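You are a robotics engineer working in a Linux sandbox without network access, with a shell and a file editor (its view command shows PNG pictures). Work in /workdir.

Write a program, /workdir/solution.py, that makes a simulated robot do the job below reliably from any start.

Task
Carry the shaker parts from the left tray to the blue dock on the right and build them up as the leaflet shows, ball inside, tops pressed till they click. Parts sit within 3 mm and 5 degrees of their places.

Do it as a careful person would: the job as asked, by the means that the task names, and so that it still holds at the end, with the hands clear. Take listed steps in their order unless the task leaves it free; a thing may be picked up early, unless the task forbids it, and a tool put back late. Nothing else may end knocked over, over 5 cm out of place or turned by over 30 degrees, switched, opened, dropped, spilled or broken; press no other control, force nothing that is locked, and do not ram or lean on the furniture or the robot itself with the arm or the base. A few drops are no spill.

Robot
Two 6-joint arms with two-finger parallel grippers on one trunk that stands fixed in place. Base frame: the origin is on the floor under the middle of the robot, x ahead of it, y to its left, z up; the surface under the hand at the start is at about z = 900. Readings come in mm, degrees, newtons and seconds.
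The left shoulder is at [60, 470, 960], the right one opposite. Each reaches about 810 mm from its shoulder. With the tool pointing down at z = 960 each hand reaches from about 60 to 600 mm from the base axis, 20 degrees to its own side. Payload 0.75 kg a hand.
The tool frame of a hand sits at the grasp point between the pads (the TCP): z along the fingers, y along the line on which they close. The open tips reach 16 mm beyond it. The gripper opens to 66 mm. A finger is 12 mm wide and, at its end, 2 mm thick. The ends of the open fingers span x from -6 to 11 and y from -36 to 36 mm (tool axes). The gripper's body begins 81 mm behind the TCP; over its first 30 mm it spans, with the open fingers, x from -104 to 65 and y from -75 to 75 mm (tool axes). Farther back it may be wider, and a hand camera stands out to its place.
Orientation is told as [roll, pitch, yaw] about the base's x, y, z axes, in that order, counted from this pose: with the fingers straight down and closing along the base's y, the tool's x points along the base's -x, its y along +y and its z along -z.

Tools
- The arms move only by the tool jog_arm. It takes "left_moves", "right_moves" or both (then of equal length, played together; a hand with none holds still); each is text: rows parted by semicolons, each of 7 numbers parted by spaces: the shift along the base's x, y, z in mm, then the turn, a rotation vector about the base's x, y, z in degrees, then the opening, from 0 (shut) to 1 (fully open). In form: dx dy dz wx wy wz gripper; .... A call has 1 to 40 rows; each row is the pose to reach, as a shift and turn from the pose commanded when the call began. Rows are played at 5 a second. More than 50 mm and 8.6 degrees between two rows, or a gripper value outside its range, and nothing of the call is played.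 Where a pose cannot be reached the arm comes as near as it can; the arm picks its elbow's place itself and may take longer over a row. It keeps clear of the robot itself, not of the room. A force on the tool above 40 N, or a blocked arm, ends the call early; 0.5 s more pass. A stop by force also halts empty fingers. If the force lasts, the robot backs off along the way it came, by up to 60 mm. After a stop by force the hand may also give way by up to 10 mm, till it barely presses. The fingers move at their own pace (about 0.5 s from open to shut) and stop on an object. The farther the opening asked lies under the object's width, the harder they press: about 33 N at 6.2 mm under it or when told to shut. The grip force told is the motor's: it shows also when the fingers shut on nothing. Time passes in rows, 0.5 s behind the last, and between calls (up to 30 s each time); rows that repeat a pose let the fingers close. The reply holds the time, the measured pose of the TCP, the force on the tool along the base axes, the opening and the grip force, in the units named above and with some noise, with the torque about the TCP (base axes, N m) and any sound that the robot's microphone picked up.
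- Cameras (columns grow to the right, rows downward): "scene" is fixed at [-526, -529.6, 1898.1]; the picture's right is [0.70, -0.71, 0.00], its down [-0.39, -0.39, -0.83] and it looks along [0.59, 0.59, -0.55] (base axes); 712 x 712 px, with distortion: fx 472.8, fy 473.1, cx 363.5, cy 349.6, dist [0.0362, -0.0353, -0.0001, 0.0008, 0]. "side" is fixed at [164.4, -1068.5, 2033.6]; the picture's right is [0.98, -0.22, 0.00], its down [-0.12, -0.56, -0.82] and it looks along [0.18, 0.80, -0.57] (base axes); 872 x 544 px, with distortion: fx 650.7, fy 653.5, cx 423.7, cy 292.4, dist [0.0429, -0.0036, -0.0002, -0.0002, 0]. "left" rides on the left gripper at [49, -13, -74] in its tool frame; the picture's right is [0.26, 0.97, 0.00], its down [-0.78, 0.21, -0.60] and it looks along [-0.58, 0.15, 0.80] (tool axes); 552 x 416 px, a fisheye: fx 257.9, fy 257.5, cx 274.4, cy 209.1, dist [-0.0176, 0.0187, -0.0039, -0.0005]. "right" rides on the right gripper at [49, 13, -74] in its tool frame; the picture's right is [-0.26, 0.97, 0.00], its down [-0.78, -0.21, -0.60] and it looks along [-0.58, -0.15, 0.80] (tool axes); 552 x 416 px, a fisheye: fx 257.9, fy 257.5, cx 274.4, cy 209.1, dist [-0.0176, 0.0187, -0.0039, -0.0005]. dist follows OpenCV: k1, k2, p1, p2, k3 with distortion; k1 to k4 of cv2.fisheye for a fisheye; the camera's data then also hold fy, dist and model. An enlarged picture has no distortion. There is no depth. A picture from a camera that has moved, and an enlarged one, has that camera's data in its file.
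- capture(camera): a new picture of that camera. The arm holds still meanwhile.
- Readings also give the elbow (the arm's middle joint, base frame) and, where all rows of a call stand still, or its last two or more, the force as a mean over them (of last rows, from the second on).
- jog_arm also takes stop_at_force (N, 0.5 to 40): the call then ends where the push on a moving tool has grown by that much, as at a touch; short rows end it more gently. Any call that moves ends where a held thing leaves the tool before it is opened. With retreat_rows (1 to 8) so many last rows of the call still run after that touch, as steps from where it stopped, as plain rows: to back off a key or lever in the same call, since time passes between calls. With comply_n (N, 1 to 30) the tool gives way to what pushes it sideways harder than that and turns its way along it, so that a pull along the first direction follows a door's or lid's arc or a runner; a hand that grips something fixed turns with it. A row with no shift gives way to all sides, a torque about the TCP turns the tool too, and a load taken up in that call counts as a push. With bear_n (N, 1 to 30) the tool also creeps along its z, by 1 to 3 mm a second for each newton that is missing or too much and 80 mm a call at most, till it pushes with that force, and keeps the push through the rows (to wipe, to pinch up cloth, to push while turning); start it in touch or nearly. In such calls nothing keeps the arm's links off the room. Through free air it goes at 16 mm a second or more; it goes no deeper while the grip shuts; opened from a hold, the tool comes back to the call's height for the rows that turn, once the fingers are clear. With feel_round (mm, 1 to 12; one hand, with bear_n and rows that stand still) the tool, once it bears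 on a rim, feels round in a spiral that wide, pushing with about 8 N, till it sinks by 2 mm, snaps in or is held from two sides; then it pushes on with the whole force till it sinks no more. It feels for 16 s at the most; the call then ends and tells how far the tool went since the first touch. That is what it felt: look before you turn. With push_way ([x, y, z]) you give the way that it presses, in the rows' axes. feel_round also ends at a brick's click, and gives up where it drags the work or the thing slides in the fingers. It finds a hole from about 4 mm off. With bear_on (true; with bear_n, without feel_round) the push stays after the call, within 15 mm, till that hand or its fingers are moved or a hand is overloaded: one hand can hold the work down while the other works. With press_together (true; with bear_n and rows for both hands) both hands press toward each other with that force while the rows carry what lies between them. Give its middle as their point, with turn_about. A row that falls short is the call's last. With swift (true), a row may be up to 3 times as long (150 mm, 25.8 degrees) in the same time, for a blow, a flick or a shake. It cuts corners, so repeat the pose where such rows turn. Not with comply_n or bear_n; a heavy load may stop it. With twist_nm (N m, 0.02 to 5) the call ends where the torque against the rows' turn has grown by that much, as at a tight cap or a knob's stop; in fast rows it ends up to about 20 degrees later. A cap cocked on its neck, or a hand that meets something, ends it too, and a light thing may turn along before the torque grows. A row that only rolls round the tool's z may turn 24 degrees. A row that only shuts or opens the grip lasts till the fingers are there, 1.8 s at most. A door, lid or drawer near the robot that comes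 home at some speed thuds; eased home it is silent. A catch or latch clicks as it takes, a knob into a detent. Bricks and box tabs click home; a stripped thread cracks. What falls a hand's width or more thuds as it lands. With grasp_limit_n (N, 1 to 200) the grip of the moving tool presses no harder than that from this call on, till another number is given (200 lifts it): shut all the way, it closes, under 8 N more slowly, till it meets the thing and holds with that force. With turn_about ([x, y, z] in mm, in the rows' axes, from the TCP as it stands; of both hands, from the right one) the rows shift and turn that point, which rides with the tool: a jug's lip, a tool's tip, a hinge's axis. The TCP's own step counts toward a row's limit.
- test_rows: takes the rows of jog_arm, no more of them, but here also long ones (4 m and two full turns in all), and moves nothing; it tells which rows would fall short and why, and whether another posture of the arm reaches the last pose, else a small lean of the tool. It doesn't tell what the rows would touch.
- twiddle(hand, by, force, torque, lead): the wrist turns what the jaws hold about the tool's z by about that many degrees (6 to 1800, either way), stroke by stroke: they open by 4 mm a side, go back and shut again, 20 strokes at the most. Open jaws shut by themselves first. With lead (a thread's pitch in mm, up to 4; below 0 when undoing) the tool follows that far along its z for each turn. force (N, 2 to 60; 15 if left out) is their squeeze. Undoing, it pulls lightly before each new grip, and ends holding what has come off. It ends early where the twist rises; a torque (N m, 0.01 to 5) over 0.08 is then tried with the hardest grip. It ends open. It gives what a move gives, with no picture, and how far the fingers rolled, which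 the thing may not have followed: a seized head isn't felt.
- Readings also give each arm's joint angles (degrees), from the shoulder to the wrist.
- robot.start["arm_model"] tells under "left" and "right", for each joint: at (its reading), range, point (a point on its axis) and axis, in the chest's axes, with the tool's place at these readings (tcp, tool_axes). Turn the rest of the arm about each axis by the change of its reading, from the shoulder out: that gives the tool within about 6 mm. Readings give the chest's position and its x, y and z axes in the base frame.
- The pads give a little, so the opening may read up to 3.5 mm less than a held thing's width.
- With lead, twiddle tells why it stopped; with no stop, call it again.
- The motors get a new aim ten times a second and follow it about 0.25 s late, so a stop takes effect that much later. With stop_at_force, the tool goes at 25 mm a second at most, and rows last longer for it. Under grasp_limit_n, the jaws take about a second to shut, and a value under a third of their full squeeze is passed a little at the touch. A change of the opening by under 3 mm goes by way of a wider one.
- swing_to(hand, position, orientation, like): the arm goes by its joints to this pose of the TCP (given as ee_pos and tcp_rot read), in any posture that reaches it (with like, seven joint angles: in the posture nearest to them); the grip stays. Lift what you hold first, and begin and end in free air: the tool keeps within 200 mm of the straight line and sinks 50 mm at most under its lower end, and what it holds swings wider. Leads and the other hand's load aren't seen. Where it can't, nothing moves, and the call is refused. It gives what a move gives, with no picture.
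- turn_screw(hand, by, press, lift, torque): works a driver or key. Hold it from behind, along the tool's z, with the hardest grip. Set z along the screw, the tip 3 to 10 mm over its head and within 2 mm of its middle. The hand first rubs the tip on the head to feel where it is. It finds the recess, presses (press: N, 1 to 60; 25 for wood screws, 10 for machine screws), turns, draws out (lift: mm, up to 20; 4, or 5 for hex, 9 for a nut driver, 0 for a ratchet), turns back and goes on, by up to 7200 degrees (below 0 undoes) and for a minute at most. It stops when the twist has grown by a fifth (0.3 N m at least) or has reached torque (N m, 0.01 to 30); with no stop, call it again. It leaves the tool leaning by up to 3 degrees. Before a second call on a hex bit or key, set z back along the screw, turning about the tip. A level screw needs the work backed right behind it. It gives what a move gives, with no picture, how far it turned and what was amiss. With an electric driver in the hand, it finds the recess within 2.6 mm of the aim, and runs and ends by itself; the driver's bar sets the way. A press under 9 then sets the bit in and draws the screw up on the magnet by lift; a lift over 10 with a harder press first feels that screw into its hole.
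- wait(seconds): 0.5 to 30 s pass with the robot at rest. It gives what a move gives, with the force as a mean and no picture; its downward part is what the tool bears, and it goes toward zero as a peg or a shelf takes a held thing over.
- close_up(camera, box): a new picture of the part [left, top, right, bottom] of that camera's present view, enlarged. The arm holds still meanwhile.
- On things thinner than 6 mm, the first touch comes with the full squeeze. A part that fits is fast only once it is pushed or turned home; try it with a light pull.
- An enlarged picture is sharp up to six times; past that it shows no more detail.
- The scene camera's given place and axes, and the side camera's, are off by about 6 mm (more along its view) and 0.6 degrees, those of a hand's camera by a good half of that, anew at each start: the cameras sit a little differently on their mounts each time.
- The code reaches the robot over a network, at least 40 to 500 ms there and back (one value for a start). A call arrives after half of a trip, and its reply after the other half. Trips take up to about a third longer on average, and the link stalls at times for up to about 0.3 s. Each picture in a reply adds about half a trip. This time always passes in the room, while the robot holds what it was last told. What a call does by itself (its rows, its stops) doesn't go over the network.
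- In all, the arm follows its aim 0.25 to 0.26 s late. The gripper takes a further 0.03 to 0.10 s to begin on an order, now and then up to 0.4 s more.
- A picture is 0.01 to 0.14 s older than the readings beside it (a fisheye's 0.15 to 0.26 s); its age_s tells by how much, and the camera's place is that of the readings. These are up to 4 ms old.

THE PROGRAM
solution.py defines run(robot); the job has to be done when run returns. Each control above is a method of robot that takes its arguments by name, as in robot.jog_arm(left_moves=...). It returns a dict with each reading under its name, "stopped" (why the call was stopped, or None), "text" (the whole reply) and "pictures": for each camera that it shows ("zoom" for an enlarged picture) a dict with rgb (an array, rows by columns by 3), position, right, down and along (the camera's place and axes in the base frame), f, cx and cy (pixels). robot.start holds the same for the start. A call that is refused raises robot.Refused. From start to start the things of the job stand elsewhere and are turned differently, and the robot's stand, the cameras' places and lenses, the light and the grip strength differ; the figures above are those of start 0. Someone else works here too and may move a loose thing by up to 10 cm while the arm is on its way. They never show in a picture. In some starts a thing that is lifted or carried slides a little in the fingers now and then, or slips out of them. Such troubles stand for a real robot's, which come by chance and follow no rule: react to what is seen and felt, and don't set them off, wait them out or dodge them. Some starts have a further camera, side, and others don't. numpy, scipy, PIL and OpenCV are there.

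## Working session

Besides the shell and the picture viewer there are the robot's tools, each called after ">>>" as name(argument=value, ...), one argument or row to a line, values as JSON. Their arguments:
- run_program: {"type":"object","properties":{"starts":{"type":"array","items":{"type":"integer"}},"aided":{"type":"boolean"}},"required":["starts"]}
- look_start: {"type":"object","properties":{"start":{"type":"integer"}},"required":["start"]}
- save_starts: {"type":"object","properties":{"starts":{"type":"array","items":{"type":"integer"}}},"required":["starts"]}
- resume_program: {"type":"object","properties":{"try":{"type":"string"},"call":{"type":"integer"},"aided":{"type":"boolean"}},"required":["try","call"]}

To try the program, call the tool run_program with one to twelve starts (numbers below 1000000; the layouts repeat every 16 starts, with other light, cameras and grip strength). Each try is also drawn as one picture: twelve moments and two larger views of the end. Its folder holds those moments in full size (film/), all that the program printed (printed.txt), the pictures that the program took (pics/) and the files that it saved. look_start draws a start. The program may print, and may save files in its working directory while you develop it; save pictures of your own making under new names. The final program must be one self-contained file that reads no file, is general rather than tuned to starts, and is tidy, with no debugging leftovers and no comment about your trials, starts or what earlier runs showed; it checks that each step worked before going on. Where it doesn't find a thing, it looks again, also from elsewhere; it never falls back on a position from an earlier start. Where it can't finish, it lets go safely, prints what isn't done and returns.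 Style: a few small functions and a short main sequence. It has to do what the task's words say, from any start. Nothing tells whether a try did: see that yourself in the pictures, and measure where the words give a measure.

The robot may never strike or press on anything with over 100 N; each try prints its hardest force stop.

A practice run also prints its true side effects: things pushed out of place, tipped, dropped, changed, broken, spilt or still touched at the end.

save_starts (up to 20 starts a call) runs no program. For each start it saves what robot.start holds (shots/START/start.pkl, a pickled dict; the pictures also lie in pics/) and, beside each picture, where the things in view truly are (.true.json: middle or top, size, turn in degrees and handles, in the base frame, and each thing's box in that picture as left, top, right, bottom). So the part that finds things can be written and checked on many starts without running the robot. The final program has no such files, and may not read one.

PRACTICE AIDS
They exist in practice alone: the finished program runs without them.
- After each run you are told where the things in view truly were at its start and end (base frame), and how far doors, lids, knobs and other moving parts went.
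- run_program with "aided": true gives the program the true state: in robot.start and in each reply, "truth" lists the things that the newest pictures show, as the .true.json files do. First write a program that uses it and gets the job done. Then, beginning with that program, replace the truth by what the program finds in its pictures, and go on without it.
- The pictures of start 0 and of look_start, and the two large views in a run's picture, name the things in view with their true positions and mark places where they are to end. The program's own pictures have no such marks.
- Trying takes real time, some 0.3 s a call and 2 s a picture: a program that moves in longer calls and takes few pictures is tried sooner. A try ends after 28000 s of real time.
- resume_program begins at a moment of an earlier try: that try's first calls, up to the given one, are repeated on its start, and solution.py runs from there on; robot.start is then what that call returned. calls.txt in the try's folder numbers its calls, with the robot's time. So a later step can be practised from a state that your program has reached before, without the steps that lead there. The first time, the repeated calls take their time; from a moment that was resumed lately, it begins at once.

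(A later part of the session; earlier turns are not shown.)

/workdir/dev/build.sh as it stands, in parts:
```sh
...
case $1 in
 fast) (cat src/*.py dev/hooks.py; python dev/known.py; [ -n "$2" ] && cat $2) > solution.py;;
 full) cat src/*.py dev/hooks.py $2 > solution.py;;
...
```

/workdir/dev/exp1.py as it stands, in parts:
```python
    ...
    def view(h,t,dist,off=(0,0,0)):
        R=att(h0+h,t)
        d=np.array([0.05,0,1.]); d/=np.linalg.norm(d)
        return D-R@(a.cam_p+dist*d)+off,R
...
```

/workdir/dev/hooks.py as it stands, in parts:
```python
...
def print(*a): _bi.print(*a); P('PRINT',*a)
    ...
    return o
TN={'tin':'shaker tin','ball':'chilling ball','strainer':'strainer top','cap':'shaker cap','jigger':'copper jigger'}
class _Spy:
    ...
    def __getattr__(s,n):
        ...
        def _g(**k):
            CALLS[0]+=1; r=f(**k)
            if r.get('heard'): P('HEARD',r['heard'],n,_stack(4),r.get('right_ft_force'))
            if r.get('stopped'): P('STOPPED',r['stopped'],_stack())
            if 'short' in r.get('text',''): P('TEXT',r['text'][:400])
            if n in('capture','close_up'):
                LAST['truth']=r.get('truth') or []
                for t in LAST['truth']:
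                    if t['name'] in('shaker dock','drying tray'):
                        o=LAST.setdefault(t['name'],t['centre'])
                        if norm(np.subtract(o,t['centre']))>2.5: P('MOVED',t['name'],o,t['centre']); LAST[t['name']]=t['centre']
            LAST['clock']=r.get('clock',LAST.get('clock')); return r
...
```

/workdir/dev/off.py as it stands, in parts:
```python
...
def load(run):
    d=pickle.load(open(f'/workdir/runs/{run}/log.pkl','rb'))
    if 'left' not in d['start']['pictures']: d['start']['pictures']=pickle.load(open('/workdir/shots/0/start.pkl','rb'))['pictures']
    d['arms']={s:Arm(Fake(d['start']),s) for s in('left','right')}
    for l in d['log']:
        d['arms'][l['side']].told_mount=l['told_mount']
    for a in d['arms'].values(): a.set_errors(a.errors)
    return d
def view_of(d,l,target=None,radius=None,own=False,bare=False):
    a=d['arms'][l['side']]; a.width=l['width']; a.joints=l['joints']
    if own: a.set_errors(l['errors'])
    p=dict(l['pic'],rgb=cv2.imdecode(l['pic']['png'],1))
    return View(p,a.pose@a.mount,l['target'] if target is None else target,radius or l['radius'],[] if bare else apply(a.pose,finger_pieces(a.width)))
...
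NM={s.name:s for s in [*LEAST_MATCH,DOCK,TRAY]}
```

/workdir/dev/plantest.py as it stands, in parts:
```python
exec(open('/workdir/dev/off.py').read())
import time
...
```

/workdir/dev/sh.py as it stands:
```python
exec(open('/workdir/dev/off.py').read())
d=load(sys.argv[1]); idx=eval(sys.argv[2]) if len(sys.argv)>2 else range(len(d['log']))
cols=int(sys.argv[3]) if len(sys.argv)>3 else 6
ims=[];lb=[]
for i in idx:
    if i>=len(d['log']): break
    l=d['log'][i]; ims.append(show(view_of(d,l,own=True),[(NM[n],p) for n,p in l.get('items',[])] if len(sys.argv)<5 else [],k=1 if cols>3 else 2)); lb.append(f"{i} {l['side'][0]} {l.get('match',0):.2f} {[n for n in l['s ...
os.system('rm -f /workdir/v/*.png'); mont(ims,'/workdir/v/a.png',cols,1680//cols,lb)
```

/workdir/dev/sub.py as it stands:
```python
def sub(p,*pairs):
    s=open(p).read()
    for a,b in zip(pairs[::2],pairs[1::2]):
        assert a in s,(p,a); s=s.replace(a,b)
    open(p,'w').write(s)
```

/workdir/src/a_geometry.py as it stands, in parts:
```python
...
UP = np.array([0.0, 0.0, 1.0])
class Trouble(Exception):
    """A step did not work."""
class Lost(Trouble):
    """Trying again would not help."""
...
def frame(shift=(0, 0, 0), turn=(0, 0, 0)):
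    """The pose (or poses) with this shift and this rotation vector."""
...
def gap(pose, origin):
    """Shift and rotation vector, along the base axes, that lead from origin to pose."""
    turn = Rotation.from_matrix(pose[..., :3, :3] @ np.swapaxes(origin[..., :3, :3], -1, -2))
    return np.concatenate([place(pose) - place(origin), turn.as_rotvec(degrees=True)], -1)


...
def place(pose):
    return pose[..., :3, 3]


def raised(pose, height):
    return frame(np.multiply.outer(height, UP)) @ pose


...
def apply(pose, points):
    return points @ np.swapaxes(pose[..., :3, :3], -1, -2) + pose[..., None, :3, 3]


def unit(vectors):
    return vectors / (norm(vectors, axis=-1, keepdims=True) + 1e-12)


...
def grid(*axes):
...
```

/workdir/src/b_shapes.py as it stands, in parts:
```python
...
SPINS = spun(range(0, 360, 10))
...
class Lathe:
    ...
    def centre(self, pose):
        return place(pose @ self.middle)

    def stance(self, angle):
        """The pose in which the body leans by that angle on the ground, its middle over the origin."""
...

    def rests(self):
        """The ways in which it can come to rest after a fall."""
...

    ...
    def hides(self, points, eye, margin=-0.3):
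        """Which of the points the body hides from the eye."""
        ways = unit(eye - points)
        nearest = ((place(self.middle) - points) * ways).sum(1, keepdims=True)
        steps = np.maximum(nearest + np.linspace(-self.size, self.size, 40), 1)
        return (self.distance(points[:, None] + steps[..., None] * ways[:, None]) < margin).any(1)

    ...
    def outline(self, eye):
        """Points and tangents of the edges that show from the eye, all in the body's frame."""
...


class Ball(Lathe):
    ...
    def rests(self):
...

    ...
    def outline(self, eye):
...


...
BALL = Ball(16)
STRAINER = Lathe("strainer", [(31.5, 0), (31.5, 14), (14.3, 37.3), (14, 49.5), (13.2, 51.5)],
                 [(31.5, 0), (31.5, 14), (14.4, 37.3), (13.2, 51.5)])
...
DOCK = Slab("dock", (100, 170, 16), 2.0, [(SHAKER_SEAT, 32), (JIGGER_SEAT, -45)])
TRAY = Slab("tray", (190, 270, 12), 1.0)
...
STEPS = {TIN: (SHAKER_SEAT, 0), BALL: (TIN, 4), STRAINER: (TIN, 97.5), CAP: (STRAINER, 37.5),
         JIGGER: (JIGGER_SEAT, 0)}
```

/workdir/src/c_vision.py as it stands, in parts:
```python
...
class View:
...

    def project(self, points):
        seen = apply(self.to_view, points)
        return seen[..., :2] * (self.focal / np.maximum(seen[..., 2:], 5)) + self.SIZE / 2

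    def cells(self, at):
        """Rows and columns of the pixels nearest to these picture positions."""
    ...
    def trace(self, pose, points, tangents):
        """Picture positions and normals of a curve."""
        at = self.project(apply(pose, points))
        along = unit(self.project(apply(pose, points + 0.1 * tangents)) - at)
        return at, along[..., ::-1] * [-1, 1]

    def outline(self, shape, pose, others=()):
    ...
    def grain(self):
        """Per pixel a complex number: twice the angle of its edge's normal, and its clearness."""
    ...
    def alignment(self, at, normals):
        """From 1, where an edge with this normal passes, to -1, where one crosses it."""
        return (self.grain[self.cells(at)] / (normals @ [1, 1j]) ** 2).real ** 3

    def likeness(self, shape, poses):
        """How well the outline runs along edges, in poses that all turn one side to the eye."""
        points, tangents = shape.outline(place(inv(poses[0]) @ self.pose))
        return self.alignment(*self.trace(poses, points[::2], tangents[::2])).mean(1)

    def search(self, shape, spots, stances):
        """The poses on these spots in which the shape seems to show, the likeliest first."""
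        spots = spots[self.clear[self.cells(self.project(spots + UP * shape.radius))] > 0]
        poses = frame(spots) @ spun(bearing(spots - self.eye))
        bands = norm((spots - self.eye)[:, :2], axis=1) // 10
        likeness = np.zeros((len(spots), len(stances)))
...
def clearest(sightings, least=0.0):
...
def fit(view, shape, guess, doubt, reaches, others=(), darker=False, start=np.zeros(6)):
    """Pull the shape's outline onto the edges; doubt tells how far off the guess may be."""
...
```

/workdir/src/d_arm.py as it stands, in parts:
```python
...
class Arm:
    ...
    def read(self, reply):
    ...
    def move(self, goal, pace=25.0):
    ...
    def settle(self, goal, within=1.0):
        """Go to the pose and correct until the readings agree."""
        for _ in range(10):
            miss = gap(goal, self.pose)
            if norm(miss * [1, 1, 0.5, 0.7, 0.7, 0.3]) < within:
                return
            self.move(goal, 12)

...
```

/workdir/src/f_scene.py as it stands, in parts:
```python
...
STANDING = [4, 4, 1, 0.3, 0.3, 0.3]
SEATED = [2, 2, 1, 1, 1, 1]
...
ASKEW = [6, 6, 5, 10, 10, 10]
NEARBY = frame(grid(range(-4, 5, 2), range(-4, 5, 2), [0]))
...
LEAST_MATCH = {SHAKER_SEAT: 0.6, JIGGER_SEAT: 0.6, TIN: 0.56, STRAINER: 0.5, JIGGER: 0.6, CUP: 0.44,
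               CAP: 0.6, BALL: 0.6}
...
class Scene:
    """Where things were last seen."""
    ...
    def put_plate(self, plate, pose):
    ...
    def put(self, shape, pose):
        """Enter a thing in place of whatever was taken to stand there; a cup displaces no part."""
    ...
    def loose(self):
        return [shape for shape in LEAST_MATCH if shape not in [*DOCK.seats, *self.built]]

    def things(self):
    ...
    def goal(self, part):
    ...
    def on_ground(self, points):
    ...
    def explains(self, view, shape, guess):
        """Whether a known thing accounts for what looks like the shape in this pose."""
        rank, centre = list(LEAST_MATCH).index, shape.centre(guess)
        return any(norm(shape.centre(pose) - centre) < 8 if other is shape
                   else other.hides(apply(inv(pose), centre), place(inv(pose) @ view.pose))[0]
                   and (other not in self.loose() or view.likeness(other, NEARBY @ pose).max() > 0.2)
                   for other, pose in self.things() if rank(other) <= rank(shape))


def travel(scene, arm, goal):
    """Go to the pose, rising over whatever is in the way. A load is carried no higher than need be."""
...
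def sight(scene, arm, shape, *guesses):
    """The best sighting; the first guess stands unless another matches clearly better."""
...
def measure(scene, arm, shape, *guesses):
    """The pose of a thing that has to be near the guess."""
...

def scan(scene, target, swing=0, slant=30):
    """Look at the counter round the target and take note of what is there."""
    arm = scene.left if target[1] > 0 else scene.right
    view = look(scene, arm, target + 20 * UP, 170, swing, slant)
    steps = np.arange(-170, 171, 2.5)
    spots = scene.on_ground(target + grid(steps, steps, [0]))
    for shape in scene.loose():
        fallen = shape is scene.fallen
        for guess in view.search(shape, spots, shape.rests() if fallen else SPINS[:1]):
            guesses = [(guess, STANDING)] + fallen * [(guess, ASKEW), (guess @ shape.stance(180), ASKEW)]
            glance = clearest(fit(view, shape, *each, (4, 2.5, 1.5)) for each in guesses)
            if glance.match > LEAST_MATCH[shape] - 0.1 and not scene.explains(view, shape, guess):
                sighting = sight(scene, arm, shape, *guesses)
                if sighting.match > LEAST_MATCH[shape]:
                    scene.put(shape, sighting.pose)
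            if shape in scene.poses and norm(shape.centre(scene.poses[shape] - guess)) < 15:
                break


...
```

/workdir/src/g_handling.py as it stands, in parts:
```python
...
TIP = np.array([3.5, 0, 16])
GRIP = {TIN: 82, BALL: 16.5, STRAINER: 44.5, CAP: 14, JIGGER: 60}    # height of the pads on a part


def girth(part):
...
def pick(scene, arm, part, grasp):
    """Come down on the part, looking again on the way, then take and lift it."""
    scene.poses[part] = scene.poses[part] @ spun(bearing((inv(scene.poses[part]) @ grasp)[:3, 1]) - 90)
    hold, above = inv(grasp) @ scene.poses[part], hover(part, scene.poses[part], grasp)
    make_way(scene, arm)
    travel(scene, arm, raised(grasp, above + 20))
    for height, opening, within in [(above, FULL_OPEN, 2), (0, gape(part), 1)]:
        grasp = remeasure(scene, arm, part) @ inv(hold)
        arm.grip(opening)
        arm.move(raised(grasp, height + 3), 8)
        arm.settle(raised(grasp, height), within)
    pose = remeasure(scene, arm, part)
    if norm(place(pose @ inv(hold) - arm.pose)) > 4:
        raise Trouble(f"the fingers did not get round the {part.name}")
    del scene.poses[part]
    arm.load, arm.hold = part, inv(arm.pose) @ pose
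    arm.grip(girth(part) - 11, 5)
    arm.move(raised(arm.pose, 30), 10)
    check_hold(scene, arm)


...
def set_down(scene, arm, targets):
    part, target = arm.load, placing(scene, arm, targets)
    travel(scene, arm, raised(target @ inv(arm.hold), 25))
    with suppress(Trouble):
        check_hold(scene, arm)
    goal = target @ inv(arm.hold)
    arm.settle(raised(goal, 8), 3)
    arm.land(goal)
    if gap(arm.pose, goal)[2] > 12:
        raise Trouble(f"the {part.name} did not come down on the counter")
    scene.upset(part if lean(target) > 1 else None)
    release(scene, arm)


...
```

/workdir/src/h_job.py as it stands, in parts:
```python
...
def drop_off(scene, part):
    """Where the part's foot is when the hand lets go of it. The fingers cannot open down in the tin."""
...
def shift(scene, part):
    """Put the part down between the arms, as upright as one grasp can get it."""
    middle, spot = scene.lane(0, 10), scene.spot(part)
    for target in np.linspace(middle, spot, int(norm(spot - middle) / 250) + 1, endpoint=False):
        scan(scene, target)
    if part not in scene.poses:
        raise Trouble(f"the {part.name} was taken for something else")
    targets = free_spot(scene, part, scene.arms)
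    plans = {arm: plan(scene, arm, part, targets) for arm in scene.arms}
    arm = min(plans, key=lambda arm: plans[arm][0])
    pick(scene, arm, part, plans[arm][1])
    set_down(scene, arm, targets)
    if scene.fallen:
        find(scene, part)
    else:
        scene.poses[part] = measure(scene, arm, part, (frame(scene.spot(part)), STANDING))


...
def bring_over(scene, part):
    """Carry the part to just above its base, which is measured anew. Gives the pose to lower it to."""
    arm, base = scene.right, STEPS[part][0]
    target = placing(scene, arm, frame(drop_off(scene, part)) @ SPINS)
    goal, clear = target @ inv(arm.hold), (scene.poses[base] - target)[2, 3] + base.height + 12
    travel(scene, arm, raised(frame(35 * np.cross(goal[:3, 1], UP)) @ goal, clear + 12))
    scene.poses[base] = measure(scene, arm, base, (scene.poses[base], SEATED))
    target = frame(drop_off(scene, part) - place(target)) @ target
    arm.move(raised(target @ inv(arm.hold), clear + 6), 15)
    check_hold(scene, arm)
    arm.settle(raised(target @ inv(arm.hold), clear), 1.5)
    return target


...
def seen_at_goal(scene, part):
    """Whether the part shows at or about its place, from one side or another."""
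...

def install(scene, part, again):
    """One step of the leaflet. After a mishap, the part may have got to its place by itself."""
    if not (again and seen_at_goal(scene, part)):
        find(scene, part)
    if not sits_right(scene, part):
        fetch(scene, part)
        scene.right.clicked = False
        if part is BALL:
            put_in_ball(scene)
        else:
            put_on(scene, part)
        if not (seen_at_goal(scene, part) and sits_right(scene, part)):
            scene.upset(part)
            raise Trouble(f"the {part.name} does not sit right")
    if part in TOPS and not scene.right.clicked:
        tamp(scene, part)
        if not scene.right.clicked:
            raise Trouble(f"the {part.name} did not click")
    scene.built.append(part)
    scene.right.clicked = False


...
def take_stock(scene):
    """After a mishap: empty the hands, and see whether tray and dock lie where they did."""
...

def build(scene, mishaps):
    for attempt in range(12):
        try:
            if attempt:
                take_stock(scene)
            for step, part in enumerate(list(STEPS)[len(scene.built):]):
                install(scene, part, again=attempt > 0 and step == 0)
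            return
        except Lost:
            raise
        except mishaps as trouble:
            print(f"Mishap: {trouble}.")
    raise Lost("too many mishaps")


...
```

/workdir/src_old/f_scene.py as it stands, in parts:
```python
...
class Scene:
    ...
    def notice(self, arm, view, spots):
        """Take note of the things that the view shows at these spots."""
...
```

```bash
cd /workdir && cat > dev/pl.py <<'E'
import pickle,numpy as np,sys
np.set_printoptions(precision=1,suppress=True,linewidth=200)
d=pickle.load(open(f'/workdir/runs/{sys.argv[1]}/log.pkl','rb'))
for p in d['plays']:
    if int(sys.argv[2])<=p['call']<=int(sys.argv[3]): print(p['call'],p['side'][0],p['pose'][:3,3],p['q']-p['aim'],p['push'],p['width'],'/'.join(p['stack'][:4]))
E
python dev/pl.py 019_start13 147 165; python dev/pl.py 019_start13 194 202;  python dev/pl.py 019_start9 570 576; python dev/sh.py 019_start13 "[29,39,41,43,50,61]" 6
```

```text
147 r [ 331.7   -8.5 1061. ] [-0.  -0.1  1.3 -0.3 -0.4 -0.1] -3.5 65.9 grip/pick/fetch/install
148 r [ 331.    -8.4 1037.2] [ 0.   2.6 -0.  -0.2  0.6 -0.2] 4.2 65.9 follow/move/pick/fetch
149 r [ 330.8   -8.3 1042.3] [ 0.2  2.7 -0.2 -0.4  0.6  0.1] 4.7 65.9 follow/move/settle/pick
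152 r [ 330.6   -8.5 1042.7] [ 0.2  2.6 -0.2 -0.4  0.7  0.1] 3.7 65.9 grip/pick/fetch/install
153 r [331.6  -8.9 998.9] [ 0.   2.7 -0.2 -0.2  0.5 -0.1] 2.5 65.9 follow/move/pick/fetch
154 r [331.7  -8.7 994.6] [-0.2  2.2  0.2  0.1  0.  -0.3] 3.3 65.9 follow/move/settle/pick
155 r [331.   -8.2 998.6] [-0.2  2.2  0.3  0.2  0.1 -0.4] -3.3 65.9 follow/move/settle/pick
156 r [330.9  -8.8 993.8] [-0.3  2.2  0.5  0.2 -0.1 -0.5] 2.9 65.9 follow/move/settle/pick
157 r [331.1  -8.2 998.3] [-0.1  2.2  0.3 -0.2 -0.   0. ] -3.0 65.9 follow/move/settle/pick
158 r [330.1  -7.9 998.3] [ 0.1  2.2 -0.3 -0.4  0.2  0.3] 2.4 65.9 follow/move/settle/pick
159 r [329.5  -9.5 993.7] [ 0.1  0.8  0.2 -0.1  0.   0.3] 2.0 65.9 follow/move/settle/pick
160 r [329.8  -9.9 993.7] [-0.1  0.7  1.   0.1 -0.3  0.1] 0.5 65.9 follow/move/settle/pick
161 r [ 331.3   -8.9 1000. ] [-0.2  0.7  0.3  0.1  0.2 -0. ] -3.9 65.9 follow/move/settle/pick
162 r [331.1  -8.6 998.4] [-0.2  0.7 -0.   0.1  0.3 -0.2] 2.6 65.9 follow/move/settle/pick
163 r [330.5  -9.5 990.9] [-0.2  0.6  1.1  0.  -0.6 -0.4] 2.5 65.9 follow/move/settle/pick
195 r [ 330.6   -8.9 1041.6] [ 0.1  2.2  0.7 -0.4 -0.1  0.2] 3.6 65.9 grip/pick/fetch/install
196 r [ 330.9  -10.  1005.3] [-0.   2.5 -0.5 -0.2  0.7  0.1] 1.8 65.9 follow/move/pick/fetch
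197 r [331.3 -10.2 996.7] [-0.2  0.5  0.5 -0.1 -0.1 -0.1] -1.9 65.9 follow/move/settle/pick
198 r [330.9  -9.3 997.4] [-0.1  0.4  0.7 -0.4 -0.1 -0.2] -2.7 65.9 follow/move/settle/pick
201 r [330.5  -8.7 997.6] [-0.1  0.4  0.8 -0.4 -0.2 -0.1] 1.7 54.1 grip/pick/fetch/install
202 r [ 330.3   -8.6 1026.1] [-0.1  0.5  1.  -0.4 -0.3  0.2] -4.3 54.1 follow/move/pick/fetch
570 r [368.   -9.8 957.3] [-0.1  0.1  0.7  0.6  0.2 -0.3] 2.8 41.8 follow/move/settle/pick
573 r [367.8 -10.  956.7] [-0.1  0.1  0.7  0.5  0.2 -0.3] 0.3 26.5 grip/pick/fetch/install
574 r [367.6 -10.2 988.2] [-0.1 -0.4  1.5  0.6 -0.2 -0.3] -3.0 17.9 follow/move/pick/fetch
575 r [367.5 -10.4 988.4] [0.  0.9 0.5 0.  0.  0. ] 1.3 17.9 follow/move/park/let_go
576 r [ 361.2  -22.1 1109.9] [-0.   2.2  0.7  0.   0.  -0.4] -4.1 17.9 follow/move/park/let_go
```

View /workdir/v/a.png

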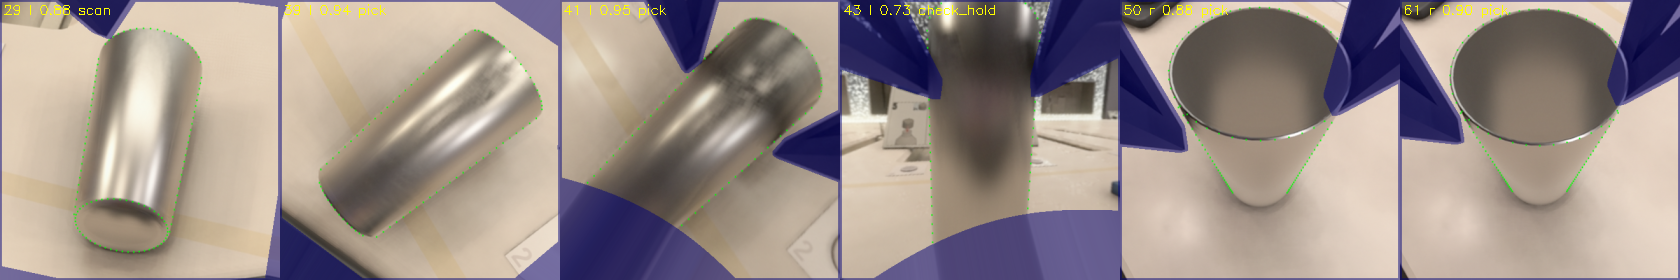

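```bash
cd /workdir && cat > dev/slides.py <<'E'
import re,sys,glob,numpy as np
for f in sorted(sum([glob.glob(f'/workdir/runs/{a}*/out.txt') for a in sys.argv[1:]],[])):
    for l in open(f):
        m=re.search(r'check_hold/(\w+) (\w+) ([\d.]+) .*?d \[(.*?)\]',l)
        if m:
            d=np.array(m[4].split(),float)
            if np.abs(d).max()>3.2 or float(m[3])<0.68: print(f.split('/')[-2],re.sub(' +',' ',l.rstrip())[:170])
E
python dev/slides.py 018 019; python - <<'E'
import pickle,glob,numpy as np,collections
C=collections.defaultdict(list)
for f in glob.glob('/workdir/runs/019*/log.pkl'):
    P=pickle.load(open(f,'rb'))['plays']; n=0;k=None
    for p in P:
        if 'settle' in p['stack']: n+=1;k=p['stack'][p['stack'].index('settle')+1]
        elif n: C[k].append(n); n=0
for k,v in C.items(): print(k,np.bincount(v))
E
grep -h landed runs/019*/out.txt | awk '{$1="";print}' | sort -k1,1 | python -c "
import sys,re,numpy as np
a=np.array([[float(x) for x in re.findall(r'-?[\d.]+',l)] for l in sys.stdin]); print(len(a)); print(np.percentile(np.c_[np.hypot(a[:,0],a[:,1]),a[:,2:]],[0,10,50,90,100],axis=0).round(1).T)"; grep -h "HEARD snap" runs/019*/out.txt | sed 's/.*\] \[//' | tr '\n' ' '
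```

```text
018_start0 [150] #36 r check_hold/lower tin 0.84 d [-4.25 -1.15 -0.12 -0.65 2.72] at [ 428. -331.6 969.1] lean 0.5 ([421.0, -338.0, 969.0], 0)
018_start1 [152] #55 l check_hold/pick tin 0.80 d [ 1.44 -1.45 3.75 -0.38 -0.62] at [448.6 76.8 971.7] lean 1.3 ([450.0, 81.0, 972.0], 1)
018_start1 [664] #164 l check_hold/lower jigger 0.95 d [ 0.16 -0.82 -3.46 -0.45 -0.22] at [414.7 -50.5 939.9] lean 0.5 ([416.0, -46.0, 940.0], 1)
018_start2 [635] #150 r check_hold/pick jigger 0.98 d [-0.48 -0.67 4.79 -0.14 -0.32] at [314.2 27.5 972.1] lean 0.6 ([320.0, 28.0, 971.0], 1)
019_start13 [947] #240 r check_hold/pick jigger 0.97 [0.97, 0.97] d [-0.53 0.96 3.42 -0.16 -0.8 ] at [336.6 25.9 961.9] lean 0.7 ([330.0, 28.0, 960.0], 1)
019_start13 [954] #242 r check_hold/bring_over jigger 0.96 [0.96, 0.96] d [-0.95 -5.02 0.38 -3.97 0.39] at [ 378.5 -319.1 983.1] lean 3.8 ([372.0, -317.0, 982.0], 4)
019_start5 [127] #26 r check_hold/put_on tin 0.81 [0.56, 0.81] d [-5.72 -1.94 0.4 -0.96 3.26] at [ 423.8 -335.3 969.2] lean 0.7 ([421.0, -337.0, 969.0], 0)
019_start5 [635] #135 r check_hold/bring_over jigger 0.96 [0.63, 0.96] d [-0.94 -6.88 0.23 -5.12 0.94] at [ 425. -417. 983.7] lean 5.3 ([421.0, -419.0, 983.0], 5)
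019_start7 [177] #36 r check_hold/put_on tin 0.90 [0.9, 0.9] d [-1.74 -0.07 3.45 0.2 0.67] at [ 432.3 -388.5 969. ] lean 0.2 ([421.0, -389.0, 969.0], 0)
019_start7 [735] #161 r check_hold/bring_over jigger 0.95 [0.95, 0.96] d [-0.37 -4.84 -0.51 -3.63 0.38] at [ 434.4 -465.8 981.3] lean 4.0 ([421.0, -466.0, 981.0], 4)
019_start9 [382] #132 r check_hold/put_on tin 0.83 [0.72, 0.83] d [-4.92 -1.57 0.1 -1.14 3.5 ] at [ 426.3 -338.4 969.5] lean 1.1 ([421.0, -337.0, 969.0], 1)
019_start9 [477] #162 r check_hold/pick ball 0.99 d [ 0.28 0.31 3.86 -0. 0. ] at [370. 48.5 943.4] lean 1.0 ([365.0, 49.0, 942.0], 20)
019_start9 [753] #218 r check_hold/bring_over cap 0.91 [0.91, 0.9] d [ 0.4 0.03 -4.06 0.32 -0.06] at [ 426.1 -339.9 1091.5] lean 0.4 ([420.0, -338.0, 1090.0], 2)
019_start9 [1004] #274 r check_hold/pick jigger 0.96 [0.96, 0.96] d [ 1.51 0.06 -7.18 -0.12 -0.73] at [369.1 -14.5 950.7] lean 0.9 ([364.0, -13.0, 950.0], 1)
pick [ 0 55 18  8 10  5  1  1  0  0  2]
set_down [ 0 17  3]
bring_over [ 0 10  3  2  1]
put_in_ball [0 0 3 1]
tamp [0 0 1]
40
[[ 0.1  0.3  0.6  1.1  1.5]
 [-3.6 -0.9  0.4  2.1  3.2]
 [ 1.6  2.8  7.8 13.6 18.6]]
4.9, 1.6, 15.4] 3.5, 2.0, 12.7] 5.1, 0.4, 15.1] 5.6, 2.4, 12.1] 4.7, 1.4, 15.6] 4.6, 0.7, 12.5] 4.8, 1.9, 14.5] 3.8, 1.5, 14.8] 
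```

```bash
cd /workdir && python - <<'E'
exec(open('dev/sub.py').read())
sub('src/b_shapes.py','self.size, 40), 1)','self.size, 40), 5)')
sub('src/c_vision.py',
'''    def project(self, points):
        seen = apply(self.to_view, points)
''','''    def project(self, points, pose=np.eye(4)):
        seen = apply(self.to_view @ pose, points)
''',
'''        at = self.project(apply(pose, points))
        along = unit(self.project(apply(pose, points + 0.1 * tangents)) - at)
        return at, along[..., ::-1] * [-1, 1]
''','''        at = self.project(points, pose)
        along = self.project(points + 0.1 * tangents, pose) - at
        return at, unit(along[..., ::-1] * [-1, 1])
''',
'''        return (self.grain[self.cells(at)] / (normals @ [1, 1j]) ** 2).real ** 3
''','''        cosine = (self.grain[self.cells(at)] * (normals[..., 0] - 1j * normals[..., 1]) ** 2).real
        return cosine * cosine ** 2
''',
'''    def likeness(self, shape, poses):
        """How well the outline runs along edges, in poses that all turn one side to the eye."""
        points, tangents = shape.outline(place(inv(poses[0]) @ self.pose))
        return self.alignment(*self.trace(poses, points[::2], tangents[::2])).mean(1)
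''','''    def likeness(self, shape, poses):
        """How well the outline runs along edges, in poses that all turn one side to the eye."""
        points, tangents = shape.outline(place(inv(poses[0]) @ self.pose))
        likeness = np.ones(len(poses))
        for step in (11, 2):
            hopeful = likeness > 0.2
            curves = self.trace(poses[hopeful], points[::step], tangents[::step])
            likeness[hopeful] = self.alignment(*curves).mean(1)
        return likeness
''')
sub('src/d_arm.py','''        """Go to the pose and correct until the readings agree."""
        for _ in range(10):
            miss = gap(goal, self.pose)
            if norm(miss * [1, 1, 0.5, 0.7, 0.7, 0.3]) < within:
''','''        """Go to the pose and correct until the readings agree, or nearly so if the joints stick."""
        for leniency in np.linspace(1, 3, 14):
            if norm(gap(goal, self.pose) * [1, 1, 0.5, 0.7, 0.7, 0.3]) < leniency * within:
''')
sub('src/f_scene.py',
'''        return [shape for shape in LEAST_MATCH if shape not in [*DOCK.seats, *self.built]]
''','''        return sorted(set(LEAST_MATCH) - {*DOCK.seats, *self.built}, key=self.rank)

    def rank(self, shape):
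        """The higher, the more easily a piece of something else is mistaken for it."""
        return shape is self.fallen, list(LEAST_MATCH).index(shape)
''',
'''        rank, centre = list(LEAST_MATCH).index, shape.centre(guess)
        return any(norm(shape.centre(pose) - centre) < 8 if other is shape
                   else other.hides(apply(inv(pose), centre), place(inv(pose) @ view.pose))[0]
                   and (other not in self.loose() or view.likeness(other, NEARBY @ pose).max() > 0.2)
                   for other, pose in self.things() if rank(other) <= rank(shape))
''','''        axis = apply(guess, np.outer(np.linspace(0, shape.height, 9), UP))
        return any(norm(shape.centre(pose - guess)) < 8 if other is shape
                   else other.hides(apply(inv(pose), axis), place(inv(pose) @ view.pose)).mean() > 0.4
                   and (other not in self.loose() or view.likeness(other, NEARBY @ pose).max() > 0.25)
                   for other, pose in self.things() if self.rank(other) <= self.rank(shape))
''',
'''def scan(scene, target, swing=0, slant=30):''','''def scan(scene, target, swing=0, slant=30, but=None):''',
'''    for shape in scene.loose():
        fallen = shape is scene.fallen
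        for guess in view.search(shape, spots, shape.rests() if fallen else SPINS[:1]):
            guesses = [(guess, STANDING)] + fallen * [(guess, ASKEW), (guess @ shape.stance(180), ASKEW)]
            glance = clearest(fit(view, shape, *each, (4, 2.5, 1.5)) for each in guesses)
            if glance.match > LEAST_MATCH[shape] - 0.1 and not scene.explains(view, shape, guess):
                sighting = sight(scene, arm, shape, *guesses)
                if sighting.match > LEAST_MATCH[shape]:
                    scene.put(shape, sighting.pose)
            if shape in scene.poses and norm(shape.centre(scene.poses[shape] - guess)) < 15:
                break
''','''    for shape in scene.loose():
        if shape is not but:
            notice(scene, arm, view, shape, spots)
''',
'''def scan(scene, target, swing=0''','''def notice(scene, arm, view, shape, spots):
    """Take a closer look at whatever resembles the shape in the view."""
    fallen = shape is scene.fallen
    least = LEAST_MATCH[shape] + 0.08 * fallen
    for guess in view.search(shape, spots, shape.rests() if fallen else SPINS[:1]):
        guesses = [(guess, STANDING)] + fallen * [(guess, ASKEW), (guess @ shape.stance(180), ASKEW)]
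        glance = clearest(fit(view, shape, *each, (4, 2.5, 1.5)) for each in guesses)
        if glance.match > least - 0.1 and not scene.explains(view, shape, guess):
            sighting = sight(scene, arm, shape, *guesses)
            if sighting.match > least:
                scene.put(shape, sighting.pose)
        if shape in scene.poses and norm(shape.centre(scene.poses[shape] - guess)) < shape.size:
            return


def scan(scene, target, swing=0''')
sub('src/g_handling.py','TIN: 82,','TIN: 88,','''# height of the pads on a part
''','''# height of the pads on a part
LIFT = 36.0
''','raised(arm.pose, 30), 10)','raised(arm.pose, LIFT), 10)','raised(target @ inv(arm.hold), 25))','raised(target @ inv(arm.hold), LIFT))')
sub('src/h_job.py','''        scan(scene, target)
    if part not in scene.poses:
        raise Trouble(f"the {part.name} was taken for something else")
''','''        scan(scene, target, but=part)
''',
'''    travel(scene, arm, raised(frame(35 * np.cross(goal[:3, 1], UP)) @ goal, clear + 12))
    scene.poses[base] = measure(scene, arm, base, (scene.poses[base], SEATED))
    target = frame(drop_off(scene, part) - place(target)) @ target
    arm.move(raised(target @ inv(arm.hold), clear + 6), 15)
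''','''    aside = frame(25 * (part is STRAINER) * np.cross(goal[:3, 1], UP))    # or it would hide the tin
    travel(scene, arm, raised(aside @ goal, clear + 14))
    scene.poses[base] = measure(scene, arm, base, (scene.poses[base], SEATED))
    target = frame(drop_off(scene, part) - place(target)) @ target
    arm.move(raised(target @ inv(arm.hold), clear + 6), 15)
''',
'''def install(scene, part, again):
    """One step of the leaflet. After a mishap, the part may have got to its place by itself."""
    if not (again and seen_at_goal(scene, part)):
''','''def install(scene, part):
    """One step of the leaflet. After a mishap, the part may have got to its place by itself."""
    near = part in scene.poses and norm(place(scene.poses[part] - scene.goal(part))[:2]) < 80
    if not (near and seen_at_goal(scene, part)):
''',
'''def build(scene, mishaps):
    for attempt in range(12):
        try:
            if attempt:
                take_stock(scene)
            for step, part in enumerate(list(STEPS)[len(scene.built):]):
                install(scene, part, again=attempt > 0 and step == 0)
            return
''','''def persist(scene, part, mishaps):
    for attempt in range(8):
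        try:
            if attempt:
                take_stock(scene)
            return install(scene, part)
''','''    raise Lost("too many mishaps")''','''    raise Lost(f"too many mishaps with the {part.name}")''',
'''        build(scene, mishaps)
''','''        for part in STEPS:
            persist(scene, part, mishaps)
''')
sub('dev/hooks.py','''                    if t['name'] in('shaker dock',''','''                    if t['name'] in TN.values() and t['centre'][2]<890: raise Lost('dev: off the counter')
                    if t['name'] in('shaker dock',''')
E
cat > dev/fallen.py <<'E'
"""offline: search for fallen parts in the logged tile views"""
exec(open('/workdir/dev/off.py').read())
import time
TN={'tin':'shaker tin','ball':'chilling ball','strainer':'strainer top','cap':'shaker cap','jigger':'copper jigger'}
for run in sys.argv[1:]:
    d=load(run); sc=Scene(*d['arms'].values()); x=d['x']
    sc.put_plate(DOCK,frame((*x[36:38],900),x[38]*UP)); sc.put_plate(TRAY,frame((*x[39:41],900),x[41]*UP))
    for i,l in enumerate(d['log']):
        if l['stack'][:2]==['look','scan']:
            for n,tn in TN.items():
                for t in l['truth']:
                    if t['name']==tn and n!='ball' and t['tilt']>20 and norm(np.array(t['centre'])-l['target'])<130:
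                        v=view_of(d,l,own=True); st=np.arange(-170,171,2.5); sp=sc.on_ground(l['target']+grid(st,st,[0])); sh=NM[n]; t0=time.time(); G=list(v.search(sh,sp,sh.rests())); t1=time.time()-t0
                        o=[]
                        for g in G[:4]:
                            gl=max(fit(v,sh,*e,(4,2.5,1.5)).match for e in [(g,STANDING),(g,ASKEW),(g@sh.stance(180),ASKEW)])
                            o.append(('*' if norm(sh.centre(g)-t['centre'])<20 else '')+'%.2f/%.2f'%(v.likeness(sh,g[None])[0],gl))
                        print(run,i,n,t['tilt'],'%.1fs'%t1,len(G),*o)
E
python dev/fallen.py 019_start13 019_start9
```

```text
019_start13 28 tin 87 1.8s 3 *0.67/0.81 0.40/0.40 0.39/0.39
019_start13 30 tin 87 1.8s 2 *0.58/0.78 0.36/0.46
019_start13 158 strainer 115 2.4s 1 *0.69/0.71
019_start13 160 strainer 115 2.4s 1 *0.52/0.34
019_start13 161 strainer 115 2.2s 1 *0.83/0.86
019_start13 163 strainer 115 2.3s 1 *0.59/0.73
019_start9 48 tin 93 1.8s 5 *0.46/0.49 0.45/0.48 0.41/0.42 0.39/0.40
019_start9 51 tin 93 1.9s 7 0.52/0.56 *0.49/0.57 0.46/0.40 0.43/0.53
019_start9 75 tin 93 1.8s 6 *0.51/0.65 0.44/0.41 0.38/0.44 0.44/0.44
019_start9 77 tin 93 1.8s 7 *0.49/0.54 0.47/0.55 0.44/0.47 0.42/0.40
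019_start9 99 tin 93 2.0s 8 *0.49/0.55 0.44/0.42 0.44/0.51 0.44/0.43
019_start9 111 tin 93 1.8s 4 0.45/0.44 *0.45/0.63 0.43/0.48 0.37/0.35
019_start9 114 tin 93 1.7s 7 *0.50/0.80 0.50/0.56 0.46/0.42 0.43/0.56
019_start9 252 jigger 87 2.0s 13 0.52/0.56 0.49/0.52 *0.47/0.59 0.45/0.45
019_start9 254 jigger 87 2.0s 12 0.47/0.54 0.45/0.57 *0.43/0.88 0.30/0.80
```

```bash
cd /workdir && ls && wc -l src/*.py && cat dev/build.sh && cat src/a_geometry.py src/b_shapes.py
```

```text
dev
lay.py
mont.py
pics
runs
shots
solution.py
src
src_018
src_old
start0
v
   94 src/a_geometry.py
  166 src/b_shapes.py
  218 src/c_vision.py
  252 src/d_arm.py
   54 src/e_calibration.py
  257 src/f_scene.py
  142 src/g_handling.py
  189 src/h_job.py
 1372 total
cd /workdir
case $1 in
 fast) (cat src/*.py dev/hooks.py; python dev/known.py; [ -n "$2" ] && cat $2) > solution.py;;
 full) cat src/*.py dev/hooks.py $2 > solution.py;;
 final) cat src/*.py > solution.py;;
esac
python -c "import solution"
"""Build the cocktail shaker in its dock.

Both arms first calibrate themselves on the tray and the dock with their hand cameras. Each part is
then found by its outline, set down between the arms by the left hand, and built in by the right.
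Lengths are in mm, angles in degrees, poses are 4 x 4 matrices in the base frame.
"""
from contextlib import suppress
from dataclasses import dataclass
from functools import cached_property

import cv2
import numpy as np
from numpy.linalg import inv, norm
from scipy.optimize import least_squares
from scipy.spatial.transform import Rotation

COUNTER = 900.0
FULL_OPEN = 66.0
UP = np.array([0.0, 0.0, 1.0])


class Trouble(Exception):
    """A step did not work."""


class Lost(Trouble):
    """Trying again would not help."""


# ---------------------------------------------------------------- poses

def frame(shift=(0, 0, 0), turn=(0, 0, 0)):
    """The pose (or poses) with this shift and this rotation vector."""
    shift, turn = np.broadcast_arrays(np.asarray(shift, float), np.radians(turn))
    pose = np.tile(np.eye(4), shift.shape[:-1] + (1, 1))
    pose[..., :3, :3] = Rotation.from_rotvec(turn.copy()).as_matrix()
    pose[..., :3, 3] = shift
    return pose


def gap(pose, origin):
    """Shift and rotation vector, along the base axes, that lead from origin to pose."""
    turn = Rotation.from_matrix(pose[..., :3, :3] @ np.swapaxes(origin[..., :3, :3], -1, -2))
    return np.concatenate([place(pose) - place(origin), turn.as_rotvec(degrees=True)], -1)


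def moved(pose, step):
    """The pose after a shift and a turn about its own origin, both along the base axes."""
    step = np.asarray(step, float)
    return frame(place(pose) + step[..., :3], step[..., 3:]) @ frame(-place(pose)) @ pose


def between(start, end, count):
    return moved(start, np.outer(np.linspace(0, 1, count), gap(end, start)))


def place(pose):
    return pose[..., :3, 3]


def raised(pose, height):
    return frame(np.multiply.outer(height, UP)) @ pose


def spun(angle):
    return frame(turn=np.multiply.outer(angle, UP))


def apply(pose, points):
    return points @ np.swapaxes(pose[..., :3, :3], -1, -2) + pose[..., None, :3, 3]


def unit(vectors):
    return vectors / (norm(vectors, axis=-1, keepdims=True) + 1e-12)


def bearing(vector):
    return np.degrees(np.arctan2(vector[..., 1], vector[..., 0]))


def lean(pose):
    """Angle between the pose's z axis and the vertical."""
    return np.degrees(np.arccos(np.clip(pose[..., 2, 2], -1, 1)))


def attitude(heading, tilt):
    """A tool that points down, leaning toward the heading by tilt, its jaws closing level."""
    return spun(heading) @ frame(turn=np.multiply.outer(180 - np.asarray(tilt), [0, 1, 0]))


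def grid(*axes):
    return np.stack(np.meshgrid(*axes, indexing="ij"), -1).reshape(-1, len(axes)).astype(float)


# ---------------------------------------------------------------- shapes

SPINS = spun(range(0, 360, 10))


def circle(radius, height, count):
    """Points and tangents of a level circle."""
    angle = np.arange(count) * 2 * np.pi / count
    out = np.c_[np.cos(angle), np.sin(angle), 0 * angle]
    return radius * out + height * UP, np.cross(UP, out)


def segment(start, end, count):
    """Points and tangents of a straight edge, short of its corners."""
    points = start + np.outer(np.linspace(0.08, 0.92, count), end - start)
    return points, np.tile(unit(end - start), (count, 1))


def joined(curves):
    return [np.concatenate(column) for column in zip(*curves)]


class Lathe:
    """A round body: its profile as (radius, height) from the foot up, and its sharp rings."""

    def __init__(self, name, profile, rings=()):
        self.name = name
        self.radii, self.heights = np.array(profile, float).T
        self.radius, self.height = self.radii.max(), self.heights[-1]
        self.rings = [circle(r, z, 48) for r, z in rings]
        self.middle, self.size = frame(UP * self.height / 2), np.hypot(self.radius, self.height / 2)
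        self.points = joined(circle(r, z, 12) for r, z in profile)[0]
        self.lying = min(range(60, 130), key=lambda angle: self.centre(self.stance(angle))[2])
        self.tipping = np.degrees(np.arctan2(self.radii[0], self.height / 2))

    def centre(self, pose):
        return place(pose @ self.middle)

    def stance(self, angle):
        """The pose in which the body leans by that angle on the ground, its middle over the origin."""
        pose = frame(turn=(0, angle, 0)) @ inv(self.middle)
        return raised(pose, -apply(pose, self.points)[:, 2].min())

    def rests(self):
        """The ways in which it can come to rest after a fall."""
        return np.array([self.stance(0), self.stance(180), *spun(range(0, 360, 8)) @ self.stance(self.lying)])

    def leavings(self):
        """The ways in which a hand can leave it: standing, about to right itself, or lying."""
        angles = [self.lying, -self.lying, *np.linspace(-0.5, 0.5, 5) * self.tipping]
        return np.concatenate([SPINS @ self.stance(angle) for angle in angles])

    def radius_at(self, z):
        return np.interp(z, self.heights, self.radii)

    def distance(self, points):
        z = points[..., 2]
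        beside = norm(points[..., :2], axis=-1) - self.radius_at(z)
        return np.maximum(beside, abs(z - self.height / 2) - self.height / 2)

    def hides(self, points, eye, margin=-0.3):
        """Which of the points the body hides from the eye."""
        ways = unit(eye - points)
        nearest = ((place(self.middle) - points) * ways).sum(1, keepdims=True)
        steps = np.maximum(nearest + np.linspace(-self.size, self.size, 40), 5)
        return (self.distance(points[:, None] + steps[..., None] * ways[:, None]) < margin).any(1)

    def flanks(self, eye):
        """The lines along which the eye's rays graze the body."""
        z = np.linspace(0.02, 0.98, 25) * self.height
        r, slope = self.radius_at(z), (self.radius_at(z + 0.1) - self.radius_at(z - 0.1)) / 0.2
        cosine = (r + slope * (eye[2] - z)) / (norm(eye[:2]) + 1e-6)
        z, r, slope, cosine = (column[abs(cosine) < 1] for column in (z, r, slope, cosine))
        for side in (-1, 1):
            angle = np.arctan2(eye[1], eye[0]) + side * np.arccos(cosine)
            out = np.c_[np.cos(angle), np.sin(angle), 0 * angle]
            yield r[:, None] * out + z[:, None] * UP, unit(slope[:, None] * out + UP)

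    def outline(self, eye):
        """Points and tangents of the edges that show from the eye, all in the body's frame."""
        points, tangents = joined([*self.rings, *self.flanks(eye)])
        shown = ~self.hides(points, eye)
        return points[shown], tangents[shown]


class Ball(Lathe):
    def __init__(self, radius):
        angle = np.linspace(0, np.pi, 13)
        super().__init__("ball", radius * np.c_[np.sin(angle), 1 - np.cos(angle)])

    def rests(self):
        return SPINS[:1]

    def leavings(self):
        return SPINS

    def outline(self, eye):
        centre = UP * self.radius
        depth = self.radius ** 2 / norm(eye - centre)
        points, tangents = circle(np.sqrt(self.radius ** 2 - depth ** 2), depth, 72)
        facing = aimed(centre, eye)
        return apply(facing, points), tangents @ facing[:3, :3].T


class Slab:
    """A dark rectangular plate with rounded edges, and the seats that stand on it."""

    def __init__(self, name, size, rounding, seats=()):
        self.name, self.rounding = name, rounding
        self.half, self.height = np.array(size[:2]) / 2, size[2]
        self.radius = norm(self.half)
        self.seats = {seat: frame((0, y, self.height)) for seat, y in seats}
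        self.rings = [(apply(pose, points), tangents)
                      for seat, pose in self.seats.items() for points, tangents in seat.rings]

    def beyond(self, points):
        """How far outside the plate's border the points lie."""
        return (abs(points[..., :2]) - self.half).max(-1)

    def far_sides(self, eye):
        for out in np.array([[1, 0, 0], [0, 1, 0], [-1, 0, 0], [0, -1, 0]]):
            reach, along = abs(out[:2]) @ self.half, np.cross(UP, out) * [*self.half, 0]
            if eye @ out < reach:
                core = (reach - self.rounding) * out + (self.height - self.rounding) * UP
                edge = core + self.rounding * unit(np.cross(along, eye - core))
                yield segment(edge - along, edge + along, 40)

    def outline(self, eye):
        return joined([*self.far_sides(eye), *self.rings])


class Fingertips:
    """The edges of the open fingers, as the hand's own camera sees them."""

    EDGES = np.array([[(-1.1, 0.25, 16), (-15.25, 4.05, -24)], [(-1.1, 0.25, 16), (8.4, 0.25, 16)],
                      [(8.4, 2.35, 16), (14.6, 14.75, -14)]]) + [0, FULL_OPEN / 2, 0]

    def outline(self, _):
        return joined(segment(*edge * [1, side, 1], 16) for edge in self.EDGES for side in (-1, 1))


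def aimed(eye, target):
    """A pose at the eye whose z axis points at the target."""
    way = unit(target - eye)
    return frame(eye) @ attitude(bearing(way), np.degrees(np.arccos(-way[2])))


TIN = Lathe("tin", [(22.5, 0), (28.6, 105.6)], [(21.7, 0.6), (28.1, 105.6)])
BALL = Ball(16)
STRAINER = Lathe("strainer", [(31.5, 0), (31.5, 14), (14.3, 37.3), (14, 49.5), (13.2, 51.5)],
                 [(31.5, 0), (31.5, 14), (14.4, 37.3), (13.2, 51.5)])
CAP = Lathe("cap", [(17, 0), (17, 20.7), (15.4, 23.1)], [(14.3, 0), (16.9, 0), (15.4, 23.1)])
JIGGER = Lathe("jigger", [(20, 0), (20, 4), (9.5, 38), (9.5, 42.5), (16, 62.7), (16, 71.3)],
               [(19.9, 0), (16, 71.3), (13.5, 71.3)])
CUP = Lathe("cup", [(24, 0), (33, 88)], [(24, 0), (33, 88)])
SHAKER_SEAT = Lathe("shaker seat", [(32, 0), (32, 24)], [(27, 24), (32, 24)])
JIGGER_SEAT = Lathe("jigger seat", [(26, 0), (26, 9)], [(22.25, 9), (26, 9)])
DOCK = Slab("dock", (100, 170, 16), 2.0, [(SHAKER_SEAT, 32), (JIGGER_SEAT, -45)])
TRAY = Slab("tray", (190, 270, 12), 1.0)
TRAY_FLOOR = 4.0
FINGERTIPS = Fingertips()
# The leaflet's steps: each part, what it goes onto, and how far above the foot of that.
STEPS = {TIN: (SHAKER_SEAT, 0), BALL: (TIN, 4), STRAINER: (TIN, 97.5), CAP: (STRAINER, 37.5),
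         JIGGER: (JIGGER_SEAT, 0)}
```

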